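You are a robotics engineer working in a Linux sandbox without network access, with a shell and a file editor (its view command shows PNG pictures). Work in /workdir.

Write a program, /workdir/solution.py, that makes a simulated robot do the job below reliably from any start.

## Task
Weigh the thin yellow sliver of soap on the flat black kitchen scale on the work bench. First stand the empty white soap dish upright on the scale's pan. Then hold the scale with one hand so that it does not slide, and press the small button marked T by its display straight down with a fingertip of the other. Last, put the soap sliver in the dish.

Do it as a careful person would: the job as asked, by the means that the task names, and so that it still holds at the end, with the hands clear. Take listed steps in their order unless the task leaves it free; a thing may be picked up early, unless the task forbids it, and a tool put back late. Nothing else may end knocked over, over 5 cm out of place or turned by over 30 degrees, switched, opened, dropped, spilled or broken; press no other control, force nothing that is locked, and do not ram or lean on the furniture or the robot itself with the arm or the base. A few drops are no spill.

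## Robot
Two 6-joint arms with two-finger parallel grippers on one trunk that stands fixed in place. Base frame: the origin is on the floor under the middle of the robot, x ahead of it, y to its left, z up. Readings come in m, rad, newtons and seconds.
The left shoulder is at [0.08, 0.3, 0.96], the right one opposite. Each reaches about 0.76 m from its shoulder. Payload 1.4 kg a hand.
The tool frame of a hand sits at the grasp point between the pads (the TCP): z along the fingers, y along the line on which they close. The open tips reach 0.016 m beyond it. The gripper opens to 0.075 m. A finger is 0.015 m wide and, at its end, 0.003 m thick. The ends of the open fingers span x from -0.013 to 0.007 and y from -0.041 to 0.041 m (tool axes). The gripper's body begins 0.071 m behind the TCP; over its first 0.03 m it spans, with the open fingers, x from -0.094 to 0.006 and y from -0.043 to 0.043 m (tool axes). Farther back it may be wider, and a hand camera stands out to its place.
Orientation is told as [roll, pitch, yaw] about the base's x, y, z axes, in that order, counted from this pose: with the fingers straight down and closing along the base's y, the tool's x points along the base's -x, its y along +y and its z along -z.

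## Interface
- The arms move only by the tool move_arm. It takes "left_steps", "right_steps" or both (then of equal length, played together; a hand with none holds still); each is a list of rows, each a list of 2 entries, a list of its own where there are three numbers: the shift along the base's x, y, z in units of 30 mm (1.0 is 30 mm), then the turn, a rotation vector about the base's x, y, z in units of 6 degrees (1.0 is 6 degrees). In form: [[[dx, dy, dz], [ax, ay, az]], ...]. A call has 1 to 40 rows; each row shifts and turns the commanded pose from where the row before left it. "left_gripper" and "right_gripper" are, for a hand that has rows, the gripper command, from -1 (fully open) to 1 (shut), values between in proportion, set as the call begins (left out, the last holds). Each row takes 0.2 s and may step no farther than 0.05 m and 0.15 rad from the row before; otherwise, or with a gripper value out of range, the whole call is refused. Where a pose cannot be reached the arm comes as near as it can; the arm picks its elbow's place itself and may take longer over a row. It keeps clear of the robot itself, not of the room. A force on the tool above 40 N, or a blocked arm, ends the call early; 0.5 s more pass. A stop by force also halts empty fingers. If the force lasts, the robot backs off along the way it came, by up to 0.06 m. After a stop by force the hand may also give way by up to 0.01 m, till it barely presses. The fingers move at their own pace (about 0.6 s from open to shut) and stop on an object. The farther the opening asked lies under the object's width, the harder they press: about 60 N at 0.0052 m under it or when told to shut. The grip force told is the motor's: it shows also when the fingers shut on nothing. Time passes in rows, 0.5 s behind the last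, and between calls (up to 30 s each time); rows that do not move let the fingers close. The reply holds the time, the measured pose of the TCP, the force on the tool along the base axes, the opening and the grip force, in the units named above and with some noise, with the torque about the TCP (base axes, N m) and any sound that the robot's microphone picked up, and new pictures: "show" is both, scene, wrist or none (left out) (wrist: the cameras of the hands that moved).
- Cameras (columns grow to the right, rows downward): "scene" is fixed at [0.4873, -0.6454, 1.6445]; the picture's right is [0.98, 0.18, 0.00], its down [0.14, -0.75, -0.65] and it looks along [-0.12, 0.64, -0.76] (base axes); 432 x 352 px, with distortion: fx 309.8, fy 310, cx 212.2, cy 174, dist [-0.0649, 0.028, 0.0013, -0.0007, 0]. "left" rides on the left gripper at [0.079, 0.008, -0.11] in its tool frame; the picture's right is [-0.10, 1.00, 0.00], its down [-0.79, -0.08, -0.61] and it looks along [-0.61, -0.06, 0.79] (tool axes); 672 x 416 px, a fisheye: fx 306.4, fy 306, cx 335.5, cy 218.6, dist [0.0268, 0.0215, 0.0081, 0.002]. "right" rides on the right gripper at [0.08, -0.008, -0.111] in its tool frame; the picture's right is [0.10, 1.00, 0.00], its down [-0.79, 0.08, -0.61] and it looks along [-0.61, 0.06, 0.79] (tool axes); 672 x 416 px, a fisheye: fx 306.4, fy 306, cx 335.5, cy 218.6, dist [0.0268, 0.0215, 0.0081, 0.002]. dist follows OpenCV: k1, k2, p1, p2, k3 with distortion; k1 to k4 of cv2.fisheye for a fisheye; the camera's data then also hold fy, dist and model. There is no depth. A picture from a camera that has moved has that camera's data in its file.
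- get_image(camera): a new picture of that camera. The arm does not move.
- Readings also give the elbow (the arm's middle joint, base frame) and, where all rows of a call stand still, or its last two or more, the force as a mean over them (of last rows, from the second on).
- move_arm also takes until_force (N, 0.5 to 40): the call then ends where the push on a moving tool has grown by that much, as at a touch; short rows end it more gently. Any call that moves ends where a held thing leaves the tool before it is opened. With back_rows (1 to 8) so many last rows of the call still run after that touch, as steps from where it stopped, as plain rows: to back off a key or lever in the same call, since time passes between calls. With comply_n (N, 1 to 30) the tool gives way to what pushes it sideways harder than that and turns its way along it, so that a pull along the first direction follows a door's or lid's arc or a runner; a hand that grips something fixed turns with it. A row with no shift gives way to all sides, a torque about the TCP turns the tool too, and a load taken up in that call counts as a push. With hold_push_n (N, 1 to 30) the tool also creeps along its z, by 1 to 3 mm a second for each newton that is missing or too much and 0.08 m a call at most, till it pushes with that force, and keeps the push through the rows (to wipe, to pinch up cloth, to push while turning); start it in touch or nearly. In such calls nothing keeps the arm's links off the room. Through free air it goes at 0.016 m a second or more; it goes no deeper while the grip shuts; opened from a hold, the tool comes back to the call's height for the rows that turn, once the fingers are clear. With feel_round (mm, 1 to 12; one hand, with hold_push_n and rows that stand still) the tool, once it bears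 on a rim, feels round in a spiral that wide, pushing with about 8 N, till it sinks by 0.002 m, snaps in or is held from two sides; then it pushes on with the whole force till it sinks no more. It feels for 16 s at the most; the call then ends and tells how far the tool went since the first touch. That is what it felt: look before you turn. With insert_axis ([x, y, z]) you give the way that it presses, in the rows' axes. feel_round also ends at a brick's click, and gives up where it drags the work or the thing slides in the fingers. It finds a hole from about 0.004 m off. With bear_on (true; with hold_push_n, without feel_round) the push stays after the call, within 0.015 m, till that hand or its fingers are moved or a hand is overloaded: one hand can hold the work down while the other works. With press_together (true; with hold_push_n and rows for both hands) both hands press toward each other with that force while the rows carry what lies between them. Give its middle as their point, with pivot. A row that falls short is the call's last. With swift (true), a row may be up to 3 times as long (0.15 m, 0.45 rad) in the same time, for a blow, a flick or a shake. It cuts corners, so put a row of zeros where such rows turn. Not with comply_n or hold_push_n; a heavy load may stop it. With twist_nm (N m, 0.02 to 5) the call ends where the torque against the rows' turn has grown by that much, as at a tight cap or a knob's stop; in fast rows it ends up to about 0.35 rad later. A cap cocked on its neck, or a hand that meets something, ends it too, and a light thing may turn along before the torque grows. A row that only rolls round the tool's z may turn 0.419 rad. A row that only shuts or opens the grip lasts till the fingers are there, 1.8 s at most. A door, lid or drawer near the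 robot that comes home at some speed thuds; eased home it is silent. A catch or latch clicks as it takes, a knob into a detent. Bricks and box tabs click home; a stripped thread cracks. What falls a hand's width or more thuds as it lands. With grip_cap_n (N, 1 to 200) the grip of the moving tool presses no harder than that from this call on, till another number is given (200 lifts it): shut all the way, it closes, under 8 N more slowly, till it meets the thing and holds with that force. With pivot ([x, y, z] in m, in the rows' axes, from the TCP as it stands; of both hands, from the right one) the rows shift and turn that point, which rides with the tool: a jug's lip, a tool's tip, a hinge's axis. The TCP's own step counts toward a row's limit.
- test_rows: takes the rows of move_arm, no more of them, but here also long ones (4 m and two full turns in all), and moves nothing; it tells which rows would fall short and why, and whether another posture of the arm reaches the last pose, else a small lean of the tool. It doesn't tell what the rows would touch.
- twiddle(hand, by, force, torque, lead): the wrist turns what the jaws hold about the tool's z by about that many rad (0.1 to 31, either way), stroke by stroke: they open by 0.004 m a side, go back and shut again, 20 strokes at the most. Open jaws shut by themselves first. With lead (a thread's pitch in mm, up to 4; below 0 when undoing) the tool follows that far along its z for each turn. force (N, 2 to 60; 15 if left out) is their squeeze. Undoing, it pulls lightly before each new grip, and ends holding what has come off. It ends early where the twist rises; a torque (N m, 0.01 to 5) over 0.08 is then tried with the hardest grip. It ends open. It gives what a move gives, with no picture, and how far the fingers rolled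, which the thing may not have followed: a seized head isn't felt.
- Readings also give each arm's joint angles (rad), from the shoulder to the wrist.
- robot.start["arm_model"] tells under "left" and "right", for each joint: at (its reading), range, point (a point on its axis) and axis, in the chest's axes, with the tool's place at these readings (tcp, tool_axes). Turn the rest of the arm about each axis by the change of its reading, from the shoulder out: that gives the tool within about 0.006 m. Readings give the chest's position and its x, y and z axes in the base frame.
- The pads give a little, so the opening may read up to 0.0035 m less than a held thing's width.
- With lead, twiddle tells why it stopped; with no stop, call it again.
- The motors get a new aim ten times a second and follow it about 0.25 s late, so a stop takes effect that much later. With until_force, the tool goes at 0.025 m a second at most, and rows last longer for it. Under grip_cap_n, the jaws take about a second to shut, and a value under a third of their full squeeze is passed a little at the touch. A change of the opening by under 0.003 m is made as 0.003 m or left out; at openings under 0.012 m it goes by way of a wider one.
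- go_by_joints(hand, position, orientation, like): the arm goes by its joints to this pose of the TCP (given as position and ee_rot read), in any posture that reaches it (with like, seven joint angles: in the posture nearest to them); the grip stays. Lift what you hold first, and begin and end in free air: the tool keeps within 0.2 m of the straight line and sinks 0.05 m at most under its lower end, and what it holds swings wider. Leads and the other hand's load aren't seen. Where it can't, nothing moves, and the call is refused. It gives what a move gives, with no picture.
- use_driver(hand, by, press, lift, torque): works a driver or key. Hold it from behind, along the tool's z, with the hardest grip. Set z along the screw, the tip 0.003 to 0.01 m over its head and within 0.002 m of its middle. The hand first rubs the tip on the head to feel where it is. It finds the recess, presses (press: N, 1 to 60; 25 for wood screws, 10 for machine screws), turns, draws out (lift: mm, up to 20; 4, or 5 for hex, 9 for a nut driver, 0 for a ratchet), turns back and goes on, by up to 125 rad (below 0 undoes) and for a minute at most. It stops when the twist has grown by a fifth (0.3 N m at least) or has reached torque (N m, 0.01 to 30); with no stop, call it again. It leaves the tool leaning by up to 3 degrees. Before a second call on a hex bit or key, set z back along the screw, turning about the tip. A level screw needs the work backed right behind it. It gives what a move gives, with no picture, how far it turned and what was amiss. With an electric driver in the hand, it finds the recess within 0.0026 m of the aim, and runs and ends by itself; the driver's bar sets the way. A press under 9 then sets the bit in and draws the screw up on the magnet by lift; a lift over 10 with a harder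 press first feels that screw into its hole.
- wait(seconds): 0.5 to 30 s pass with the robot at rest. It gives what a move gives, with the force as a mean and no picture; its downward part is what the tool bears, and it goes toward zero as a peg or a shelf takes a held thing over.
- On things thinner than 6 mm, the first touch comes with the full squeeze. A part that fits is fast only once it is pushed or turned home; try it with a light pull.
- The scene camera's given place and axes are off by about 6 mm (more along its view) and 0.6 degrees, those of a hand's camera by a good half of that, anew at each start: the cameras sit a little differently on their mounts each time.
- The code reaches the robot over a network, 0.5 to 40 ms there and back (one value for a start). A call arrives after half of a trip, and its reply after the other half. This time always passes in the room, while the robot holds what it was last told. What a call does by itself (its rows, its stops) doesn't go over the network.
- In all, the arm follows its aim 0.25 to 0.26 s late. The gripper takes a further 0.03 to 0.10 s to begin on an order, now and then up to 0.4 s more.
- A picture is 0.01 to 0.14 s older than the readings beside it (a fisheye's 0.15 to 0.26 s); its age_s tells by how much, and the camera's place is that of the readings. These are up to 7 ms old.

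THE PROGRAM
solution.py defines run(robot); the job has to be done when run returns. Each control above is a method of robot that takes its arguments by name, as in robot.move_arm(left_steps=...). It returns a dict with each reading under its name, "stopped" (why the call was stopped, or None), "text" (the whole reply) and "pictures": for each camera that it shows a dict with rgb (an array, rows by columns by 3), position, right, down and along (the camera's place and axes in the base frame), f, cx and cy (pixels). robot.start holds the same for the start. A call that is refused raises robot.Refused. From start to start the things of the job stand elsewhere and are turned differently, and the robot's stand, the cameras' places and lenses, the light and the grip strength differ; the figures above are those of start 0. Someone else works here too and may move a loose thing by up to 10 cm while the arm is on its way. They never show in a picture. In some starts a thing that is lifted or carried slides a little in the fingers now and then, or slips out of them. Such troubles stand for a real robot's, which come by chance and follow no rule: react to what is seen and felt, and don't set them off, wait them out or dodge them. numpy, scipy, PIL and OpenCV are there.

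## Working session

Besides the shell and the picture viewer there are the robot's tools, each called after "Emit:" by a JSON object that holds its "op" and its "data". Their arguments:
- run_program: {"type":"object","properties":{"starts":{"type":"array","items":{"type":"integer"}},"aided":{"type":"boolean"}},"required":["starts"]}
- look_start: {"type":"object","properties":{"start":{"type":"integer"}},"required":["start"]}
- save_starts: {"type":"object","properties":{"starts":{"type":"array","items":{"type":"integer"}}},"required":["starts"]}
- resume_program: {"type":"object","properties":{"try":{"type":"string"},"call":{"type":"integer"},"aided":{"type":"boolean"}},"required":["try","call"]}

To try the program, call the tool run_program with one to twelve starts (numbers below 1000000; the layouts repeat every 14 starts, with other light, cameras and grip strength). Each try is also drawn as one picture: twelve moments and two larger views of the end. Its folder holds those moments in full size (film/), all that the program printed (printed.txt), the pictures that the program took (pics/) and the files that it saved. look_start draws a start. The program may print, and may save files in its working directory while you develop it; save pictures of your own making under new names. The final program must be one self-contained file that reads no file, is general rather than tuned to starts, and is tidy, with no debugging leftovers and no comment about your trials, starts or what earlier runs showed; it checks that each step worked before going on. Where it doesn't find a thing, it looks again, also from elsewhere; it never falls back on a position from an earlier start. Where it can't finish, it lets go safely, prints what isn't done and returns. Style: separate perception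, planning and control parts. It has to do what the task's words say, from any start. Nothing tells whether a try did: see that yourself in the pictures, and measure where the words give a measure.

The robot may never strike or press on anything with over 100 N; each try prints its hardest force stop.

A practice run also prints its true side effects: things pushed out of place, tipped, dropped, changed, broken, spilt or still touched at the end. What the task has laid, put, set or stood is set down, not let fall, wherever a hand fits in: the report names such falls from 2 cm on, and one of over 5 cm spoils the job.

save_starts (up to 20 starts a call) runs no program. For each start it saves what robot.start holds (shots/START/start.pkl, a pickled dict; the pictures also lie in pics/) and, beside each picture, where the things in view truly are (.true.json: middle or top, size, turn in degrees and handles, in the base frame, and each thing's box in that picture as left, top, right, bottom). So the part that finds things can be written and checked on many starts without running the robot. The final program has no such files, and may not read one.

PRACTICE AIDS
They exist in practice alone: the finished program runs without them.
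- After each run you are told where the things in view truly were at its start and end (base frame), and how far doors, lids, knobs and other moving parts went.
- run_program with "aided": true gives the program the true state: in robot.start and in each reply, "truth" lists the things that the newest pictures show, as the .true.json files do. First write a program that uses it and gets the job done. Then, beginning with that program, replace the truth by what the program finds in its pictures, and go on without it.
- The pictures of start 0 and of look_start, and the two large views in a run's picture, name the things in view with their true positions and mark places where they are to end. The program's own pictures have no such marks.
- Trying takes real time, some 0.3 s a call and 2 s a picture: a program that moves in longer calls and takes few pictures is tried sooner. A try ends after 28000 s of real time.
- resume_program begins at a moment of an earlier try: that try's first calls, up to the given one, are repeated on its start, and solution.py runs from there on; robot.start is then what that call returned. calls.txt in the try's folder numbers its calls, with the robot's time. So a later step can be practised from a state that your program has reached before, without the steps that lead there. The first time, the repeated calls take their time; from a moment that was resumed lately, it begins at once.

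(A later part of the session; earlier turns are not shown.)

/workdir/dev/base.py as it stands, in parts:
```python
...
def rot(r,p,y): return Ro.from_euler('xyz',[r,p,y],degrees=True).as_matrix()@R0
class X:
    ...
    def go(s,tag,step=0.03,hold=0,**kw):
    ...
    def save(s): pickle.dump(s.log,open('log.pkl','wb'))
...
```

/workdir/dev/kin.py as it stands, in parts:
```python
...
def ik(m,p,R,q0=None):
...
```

View /workdir/dev/w.png

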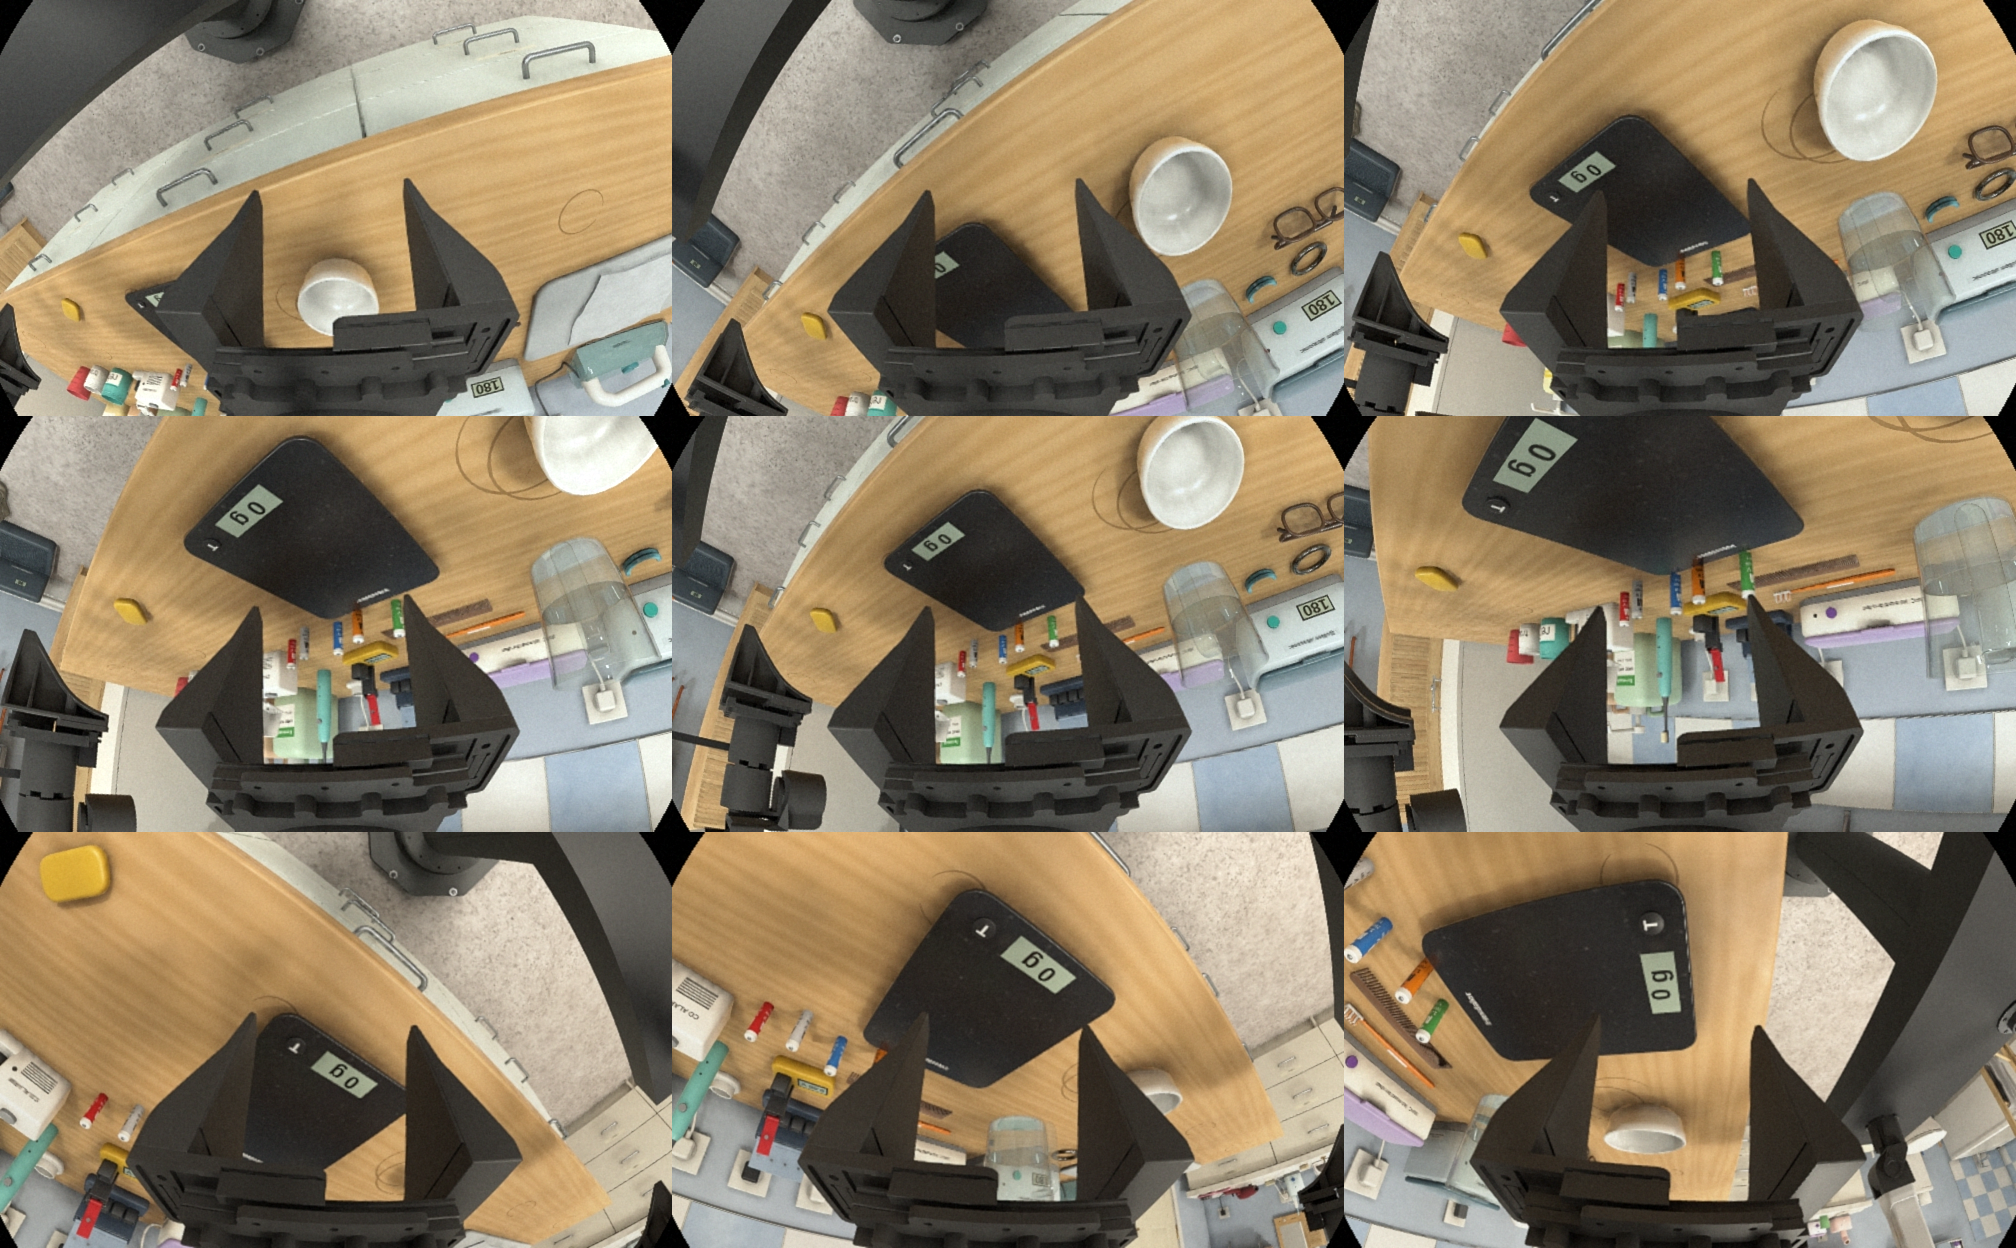

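```bash
cd /workdir; cat > dev/cam.py <<'E'
import numpy as np, cv2, pickle
from scipy.spatial.transform import Rotation as Ro
from scipy.ndimage import map_coordinates
from scipy.optimize import least_squares
R0=np.diag([-1.,1,-1])
def campose(p): 
    R=np.array([p['right'],p['down'],p['along']]).T;u,_,v=np.linalg.svd(R)
    return np.array(p['position'],float),u@v
def proj(p,X,pose=None):
    t,R=pose or campose(p);c=(np.asarray(X)-t)@R;d=p['dist']
    if p['model']=='fisheye':
        r=np.hypot(c[...,0],c[...,1])+1e-12;th=np.arctan2(r,c[...,2]);t2=th*th
        k=th*(1+t2*(d[0]+t2*(d[1]+t2*(d[2]+t2*d[3]))))/r;x,y=c[...,0]*k,c[...,1]*k
    else:
        a,b=c[...,0]/c[...,2],c[...,1]/c[...,2];r2=a*a+b*b;k=1+r2*(d[0]+r2*(d[1]+r2*d[4]))
        x=a*k+2*d[2]*a*b+d[3]*(r2+2*a*a);y=b*k+d[2]*(r2+2*b*b)+2*d[3]*a*b
    return np.stack([p['f']*x+p['cx'],p['fy']*y+p['cy']],-1)
def rays(p,uv):
    uv=np.asarray(uv,float);x=(uv[...,0]-p['cx'])/p['f'];y=(uv[...,1]-p['cy'])/p['fy'];d=p['dist']
    r=np.hypot(x,y)+1e-12;th=r.copy()
    for i in range(20):
        t2=th*th;th=th-(th*(1+t2*(d[0]+t2*(d[1]+t2*(d[2]+t2*d[3]))))-r)/(1+t2*(3*d[0]+t2*(5*d[1]+t2*(7*d[2]+9*t2*d[3]))))
    return np.stack([x/r*np.sin(th),y/r*np.sin(th),np.cos(th)],-1)
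def rrect(a,b,r,n=120):
    pts=[]
    for sx,sy,a0 in((1,1,0),(-1,1,90),(-1,-1,180),(1,-1,270)):
        an=np.radians(a0+np.linspace(0,90,20));pts.append(np.c_[sx*(a-r)+r*np.cos(an),sy*(b-r)+r*np.sin(an)])
    P=np.vstack(pts+[pts[0][:1]]);s=np.r_[0,np.cumsum(np.linalg.norm(np.diff(P,axis=0),axis=1))];u=(np.arange(n)+.5)/n*s[-1]
    return np.c_[np.interp(u,s,P[:,0]),np.interp(u,s,P[:,1])]
def Rz(a): c,s=np.cos(a),np.sin(a);return np.array([[c,-s,0],[s,c,0],[0,0,1]])
def truth(rep,name,key='centre'):
    for t in rep['truth']:
        if t['name']==name and key in t: return t
def tool(d,h): return np.array(d[h+'_position']),Ro.from_euler('xyz',d[h+'_ee_rot']).as_matrix()@R0
E
cat > dev/a1.py <<'E'
import sys;sys.path.insert(0,'dev')
from cam import *
L=pickle.load(open('runs/002_start0/log.pkl','rb'))
ims=[]
for d in L:
    h=d['tag'][:-1]
    if d['tag'] not in('left3','left4','left8','right3','right4','right7'):continue
    p=d['pictures'][h];im=p['rgb'].copy()
    print(d['tag'],[t for t in d['truth'] if 'box' in t][:1])
    X=np.c_[rrect(.11,.085,.02),np.zeros(120)]+[.52,-.07,.878]
    a=np.linspace(0,6.28,60);D=np.c_[.058*np.cos(a),.045*np.sin(a),0*a]@Rz(np.radians(-13)).T+[.493,.178,.907]
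    for u in proj(p,np.vstack([X,D,[[.434,-.125,.881],[.422,-.364,.872]]])): cv2.circle(im,tuple(np.round(u).astype(int)),1,(255,0,0),-1)
    ims.append(im)
    t,R=tool(d,h);c,C=campose(p);print(np.round(R.T@(c-t),4),np.round((R.T@C).T,4).tolist())
cv2.imwrite('dev/w.png',np.vstack([np.hstack(ims[i:i+3]) for i in(0,3)])[...,::-1])
E
python3 dev/a1.py
```

```text
left3 []
[ 0.0804  0.0078 -0.1102] [[-0.0969, 0.9953, -0.0008], [-0.7877, -0.0772, -0.6112], [-0.6084, -0.0586, 0.7915]]
left4 []
[ 0.0801  0.0075 -0.1101] [[-0.0967, 0.9953, -0.0007], [-0.7875, -0.0769, -0.6115], [-0.6087, -0.0585, 0.7912]]
left8 []
[ 0.08    0.0075 -0.1105] [[-0.0968, 0.9953, -0.0012], [-0.7876, -0.0774, -0.6113], [-0.6085, -0.0582, 0.7914]]
right3 []
[ 0.0804 -0.0081 -0.1103] [[0.0989, 0.9951, -0.0021], [-0.7873, 0.0769, -0.6118], [-0.6086, 0.0621, 0.791]]
right4 []
[ 0.0804 -0.0078 -0.1101] [[0.0975, 0.9952, -0.0015], [-0.7876, 0.0762, -0.6114], [-0.6084, 0.0608, 0.7913]]
right7 []
[ 0.0807 -0.0084 -0.1101] [[0.099, 0.9951, -0.0018], [-0.7863, 0.0771, -0.613], [-0.6098, 0.0621, 0.7901]]
```

View /workdir/dev/w.png

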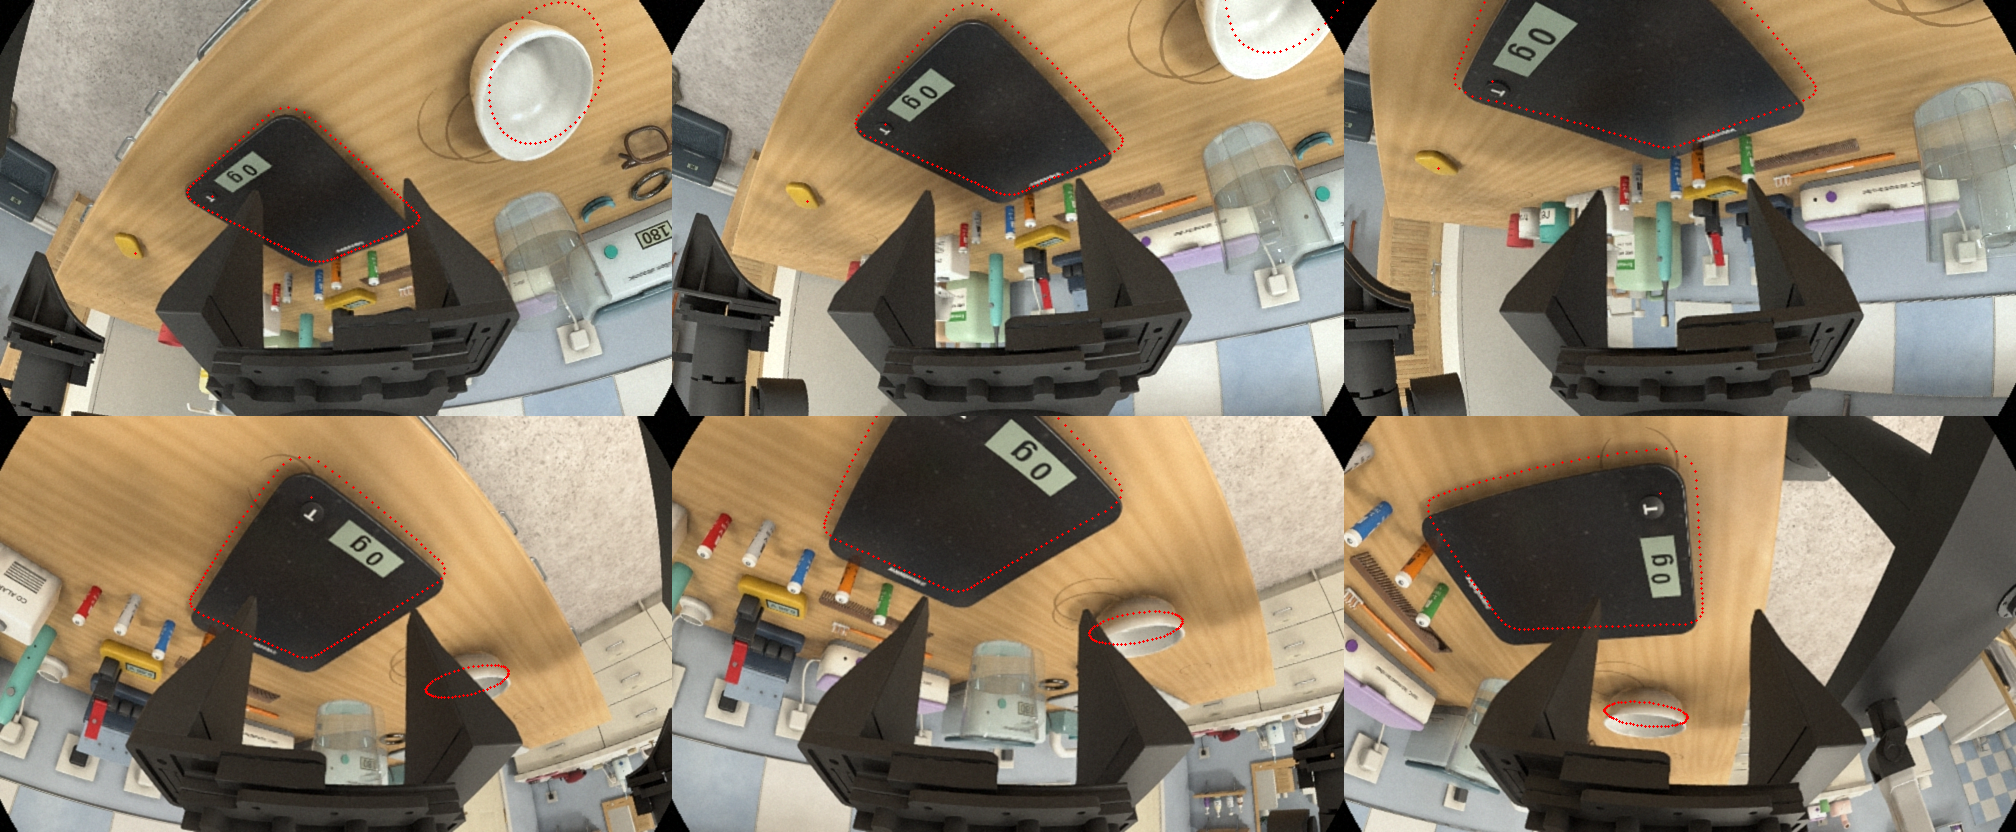

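```bash
cd /workdir; cat > dev/a2.py <<'E'
import sys;sys.path.insert(0,'dev')
from cam import *
L={d['tag']:d for d in pickle.load(open('runs/002_start0/log.pkl','rb'))}
def crop(im,x,y,w,h,s=4):
    return cv2.resize((255*(im[y:y+h,x:x+w]/255.)**.65).astype(np.uint8),None,fx=s,fy=s,interpolation=cv2.INTER_CUBIC)
S=lambda s,h:pickle.load(open(f'shots/{s}/start.pkl','rb'))['pictures'][h]['rgb']
a=[crop(L['right7']['pictures']['right']['rgb'],220,35,160,120),crop(L['right8']['pictures']['right']['rgb'],150,60,160,120),crop(S(3,'right'),512,190,160,120),crop(S(3,'left'),30,170,180,135,640/180),crop(L['right4']['pictures']['right']['rgb'],380,150,160,120),crop(S(4,'right'),440,155,160,120)]
cv2.imwrite('dev/w.png',np.vstack([np.hstack(a[:3]),np.hstack(a[3:])])[...,::-1])
E
python3 dev/a2.py
```

```text
(no output)
```

View /workdir/dev/w.png

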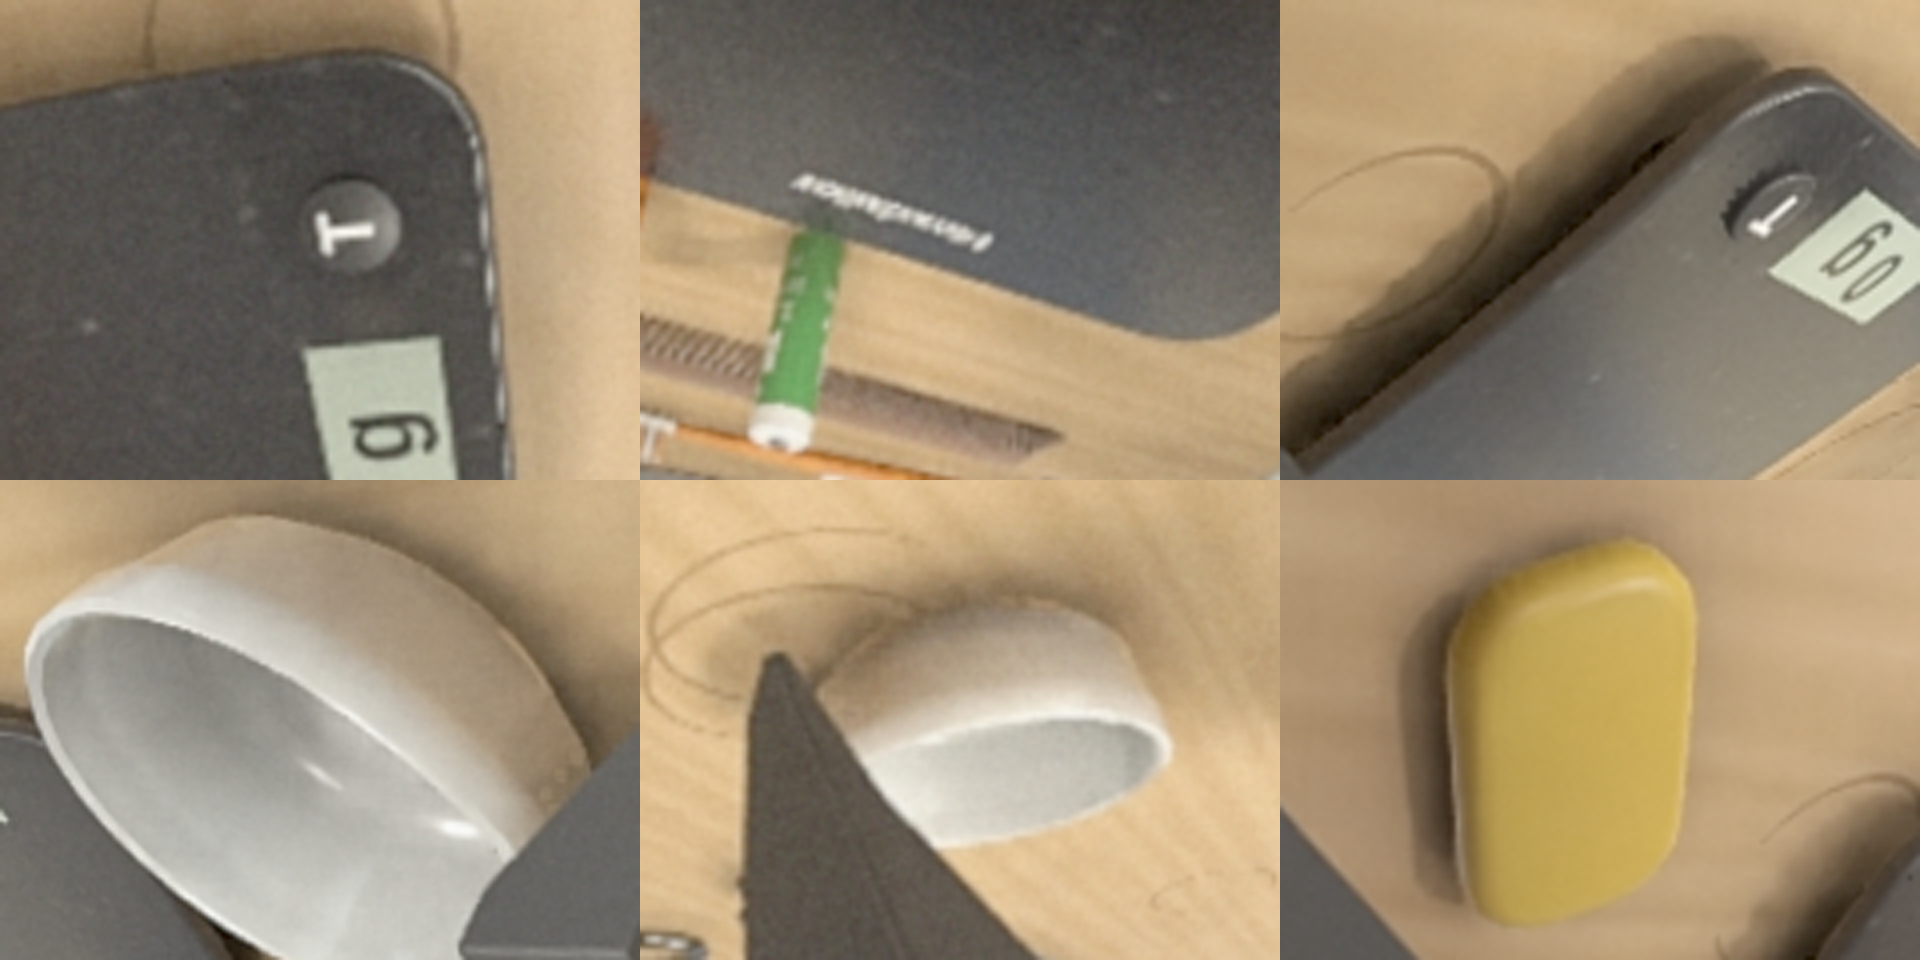

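```bash
cd /workdir; cat > dev/fit0.py <<'E'
import sys;sys.path.insert(0,'dev')
from cam import *
def chroma(rgb):
    f=cv2.GaussianBlur(rgb.astype(np.float32),(0,0),0.7)
    return (f[...,0]-f[...,2]),f.mean(2)
def fit_scale(p,S,yaw,pose0=None,disp=None,rad=.022,dbg=None):
    """true camera pose from the scale at S (top centre), long axis yaw"""
    t,R=pose0 or campose(p);rb,g=chroma(p['rgb']);H,W=g.shape
    def loop(P):
        T=np.roll(P,-1,0)-np.roll(P,1,0);T/=np.linalg.norm(T,axis=1)[:,None];N=np.c_[T[:,1],-T[:,0]]
        return np.c_[P,0*P[:,0]]@Rz(yaw).T+S,np.c_[N,0*N[:,0]]@Rz(yaw).T,np.c_[T,0*N[:,0]]@Rz(yaw).T
    X,N,T=loop(rrect(.11,.085,rad,200));kind=np.zeros(200)
    near=((t-X)*N).sum(1)>0;X[near,2]-=0.005
    if disp is not None:
        X2,N2,T2=loop(rrect(disp[2],disp[3],.0005,60)+disp[:2]);X=np.vstack([X,X2]);N=np.vstack([N,N2]);T=np.vstack([T,T2]);kind=np.r_[kind,np.ones(60)]
    x=np.zeros(6)
    def pose(x): return t+x[:3],Ro.from_rotvec(x[3:]).as_matrix()@R
    for it,w in enumerate((28,20,12,8,5,4,3,3)):
        u=proj(p,X,pose(x));tt=proj(p,X+T*1e-3,pose(x))-u;tt/=np.linalg.norm(tt,axis=1)[:,None];n=np.c_[tt[:,1],-tt[:,0]]
        n*=np.sign(((proj(p,X+N*1e-3,pose(x))-u)*n).sum(1))[:,None]
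        s=np.arange(-w-1,w+1.01,.25);q=u[:,None]+s[None,:,None]*n[:,None]
        v=np.where(kind[:,None]==0,map_coordinates(rb,[q[...,1],q[...,0]],order=1,mode='nearest'),-map_coordinates(g,[q[...,1],q[...,0]],order=1,mode='nearest'))
        gr=v[:,8:]-v[:,:-8];k=gr.argmax(1);st=gr.max(1);off=s[4:-4][k]
        ok=(st>18)&(u[:,0]>3)&(u[:,0]<W-4)&(u[:,1]>3)&(u[:,1]<H-4)&(k>0)&(k<gr.shape[1]-1)&((kind==0)|(w<=8))
        e=u+off[:,None]*n
        f=lambda y:np.r_[((proj(p,X[ok],pose(y))-e[ok])*n[ok]).sum(1),y[:3]/.02,y[3:]/.1]
        r=least_squares(f,x,loss='cauchy',f_scale=max(.5,w/6),x_scale=[.01]*3+[.03]*3);x=r.x
    res=f(x)[:-6]
    if dbg is not None:
        for a in proj(p,X,pose(x)): cv2.circle(dbg,tuple(np.round(a).astype(int)),0,(255,0,0),-1)
    return pose(x),int((abs(res)<1).sum()),np.median(abs(res))
def rectify(p,pose,S,yaw,a=.13,b=.105,res=.0004,z=0):
    xs=np.arange(a,-a,-res);ys=np.arange(b,-b,-res);G=np.stack(np.meshgrid(xs,ys,indexing='ij'),-1)
    u=proj(p,np.concatenate([G,0*G[...,:1]+z],-1)@Rz(yaw).T+S,pose).astype(np.float32)
    return cv2.remap(p['rgb'],u[...,0],u[...,1],cv2.INTER_CUBIC)
if __name__=='__main__':
    L=pickle.load(open('runs/002_start0/log.pkl','rb'));ims=[]
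    for d in L:
        h=d['tag'][:-1]
        if h not in('left','right'):continue
        p=d['pictures'][h];S=np.array([.52,-.07,.878])
        pose,n,med=fit_scale(p,S,0)
        c,C=campose(p);tp,tR=tool(d,h);dR=pose[1]@C.T
        print(d['tag'],n,round(med,2),'cam',np.round((pose[0]-c)*1e3,1),'tcp',np.round((pose[0]+dR@(tp-c)-tp)*1e3,1),'rot',np.round(np.degrees(Ro.from_matrix(dR).as_rotvec()),1),'tool',np.round(np.degrees(tR.T@Ro.from_matrix(dR).as_rotvec()),1))
        if d['tag'] in('left4','right3','right7'): ims.append((255*(rectify(p,pose,S,0)/255.)**.6).astype(np.uint8))
    cv2.imwrite('dev/w.png',np.hstack(ims)[...,::-1])
E
python3 dev/fit0.py
```

```text
left0 76 0.24 cam [  2.6 -67.7  -8.4] tcp [  5.2 -57.9  -9.2] rot [ 1.6 -0.   5.2] tool [-1.5  0.5 -5.2]
left1 48 0.17 cam [-7.9  5.6 27.2] tcp [-8.  13.2 23.8] rot [2.  1.6 3.5] tool [-0.7  2.4 -3.5]
left2 23 0.01 cam [ 1.1 -1.3  2.8] tcp [-13.8   7.5  -7.7] rot [-3.2 14.1 16.4] tool [ 10.8   9.7 -16.4]
left3 159 0.25 cam [-8.9  8.4  8.3] tcp [-8.3 12.2  5.7] rot [-0.4  2.   2.8] tool [ 0.5  1.4 -3.1]
left4 190 0.24 cam [-8.6 11.   4.3] tcp [-7.1 14.5  1.9] rot [-0.8  2.1  2.6] tool [ 0.4  1.2 -3.2]
left5 193 0.24 cam [-9.9  7.8  7.4] tcp [-9.1 11.2  4.8] rot [-0.6  2.1  2.5] tool [ 0.4  1.4 -3. ]
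left6 127 0.24 cam [-6.2  1.6  6.8] tcp [-7.3  7.   5.3] rot [-0.2  0.9  3.4] tool [-0.4  0.9 -3.4]
left7 120 0.24 cam [-3.4 11.7  4.9] tcp [-0.5 12.7  4.1] rot [0.2 1.8 3.1] tool [ 0.9  0.5 -3.4]
left8 146 0.24 cam [-8.1 12.2 -0.7] tcp [-6.4 15.  -3.7] rot [-1.1  2.6  1.9] tool [ 0.4  1.4 -3. ]
left9 43 0.2 cam [-4.1  7.4 16.3] tcp [-5.2 11.3 14. ] rot [0.4 1.9 2.9] tool [ 0.8  1.8 -3. ]
right0 65 0.16 cam [403.7 258.7 151. ] tcp [295.6 165.4 144.6] rot [-44.4  49.8  23.9] tool [ 25.4  61.8 -23.7]
right1 53 0.42 cam [  76.9  -24.3 -141.9] tcp [  52.9   28.4 -109.9] rot [25.   3.8 12.4] tool [-22.8 -11.3 -12.2]
right2 53 0.18 cam [82.3  3.9 22.4] tcp [39.4  2.5  6.9] rot [-5.4 14.6 13.6] tool [ -4.1  15.  -13.6]
right3 175 0.23 cam [-0.4 -4.7  1.3] tcp [-4.  -6.2 -3.6] rot [-0.7  2.8 -0.3] tool [-0.9  2.7  0.6]
right4 163 0.2 cam [ 0.1 -5.9 -0.2] tcp [-1.9 -7.7 -5.8] rot [-1.   2.6 -0.5] tool [-0.5  2.7  0.8]
right5 188 0.23 cam [-1.2 -4.3  1.3] tcp [-4.2 -5.5 -4. ] rot [-0.7  2.7 -0.2] tool [-0.8  2.6  0.6]
right6 134 0.24 cam [ 1.4 -4.4  2.3] tcp [-2.4 -7.1 -1.7] rot [-0.8  2.3 -0.8] tool [0.9 2.3 0.6]
right7 139 0.24 cam [ 1.3 -6.8  0. ] tcp [-2.1 -8.2 -2.1] rot [-0.9  2.8 -0.5] tool [-2.4  1.4  1.1]
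right8 125 0.23 cam [ 2.8 -7.3 -2.8] tcp [ 1.3 -7.6 -9.3] rot [-0.8  3.1  0. ] tool [-1.   2.9  0.9]
right9 51 0.23 cam [127.9 -24.9 -52.3] tcp [ 75.4   2.5 -52.2] rot [ 8.8 16.8 16.8] tool [-16.8   8.7 -16.7]
```

View /workdir/dev/w.png

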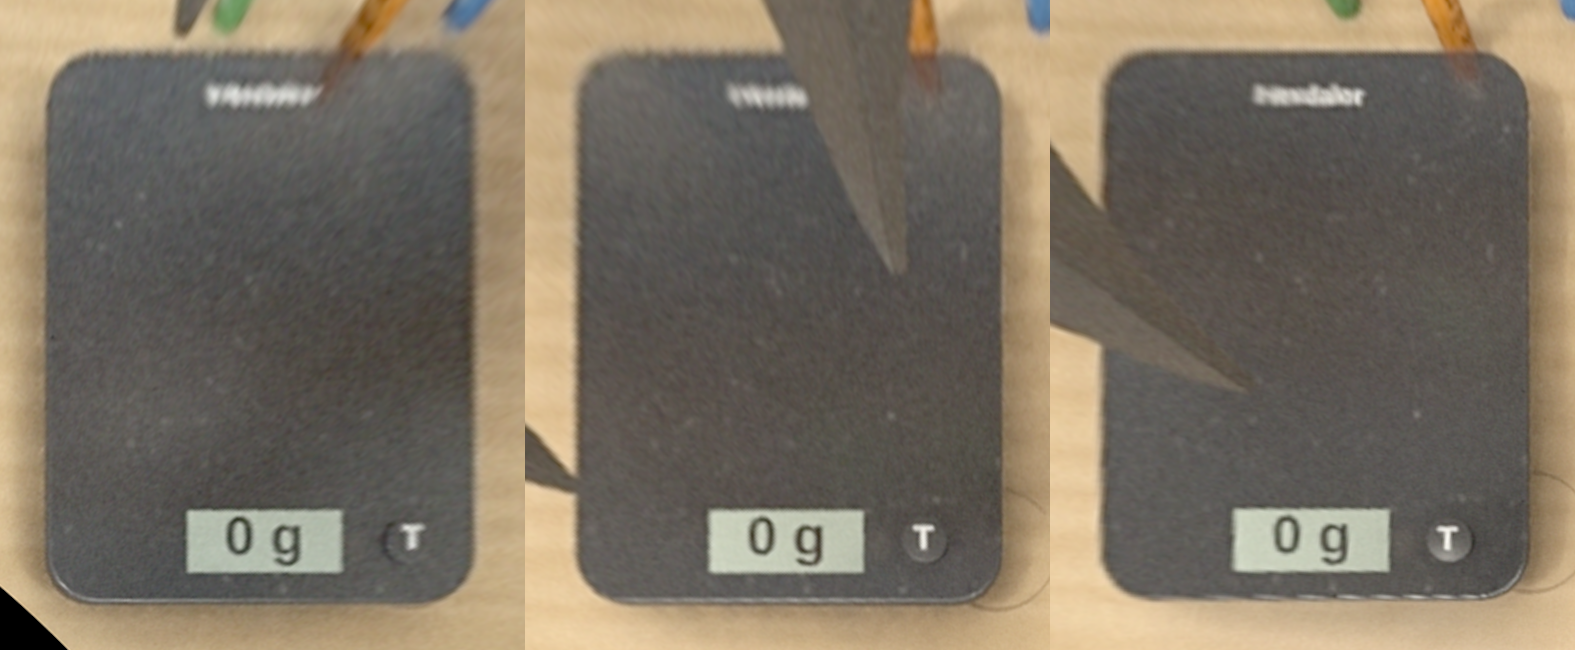

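```bash
cd /workdir; (cat dev/base.py; sed -n '3,20p' dev/kin.py) > solution.py; cat >> solution.py <<'E'
def run(robot):
    x=X(robot);rng=np.random.default_rng(int(robot.start['left_position'][0]*1e4))
    S=np.array(truth(robot.start,'kitchen scale')['centre'])
    try:
        x.go('up',**{h:(x.cmd[h][0]+[0,0,0.1],x.cmd[h][1]) for h in x.cmd},show='wrist')
        home={'left':(np.array([.25,.42,1.03]),rot(0,-15,20)),'right':(np.array([.25,-.42,1.03]),rot(0,-15,-20))}
        x.go('home',**home,show='both',hold=2)
        for h,sg in(('left',1),('right',-1)):
            m=robot.start['arm_model'][h];n=0
            az=np.degrees(np.arctan2(S[1]-sg*.3,S[0]-.06))
            while n<12:
                yaw=az+rng.uniform(-45,45);tilt=rng.uniform(5,50);R=rot(rng.uniform(-15,15),-tilt,yaw)
                el=np.radians(tilt+37.7-rng.uniform(15,28));d=rng.uniform(.2,.33);a=np.radians(yaw+rng.uniform(-20,20))
                c=S-d*np.array([np.sin(el)*np.cos(a),np.sin(el)*np.sin(a),-np.cos(el)]);p=c-R@[.08,0,-.11]
                if p[2]<.96 or c[2]<.99 or p[0]>.54 or (p[1]>0.02 and p[0]>.48): continue
                q,e=ik(m,p,R)
                if e>1e-4 or q[3]<.35 or abs(q[4])>1.48: continue
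                x.go(f'{h}{n%10}',**{h:(p,R)},hold=2,show='wrist');n+=1
            x.go('home',**{h:home[h]})
    finally: x.save()
E
sed -n '20,30p' solution.py >/dev/null; python3 -c "import solution"
```

```text
(no output)
```

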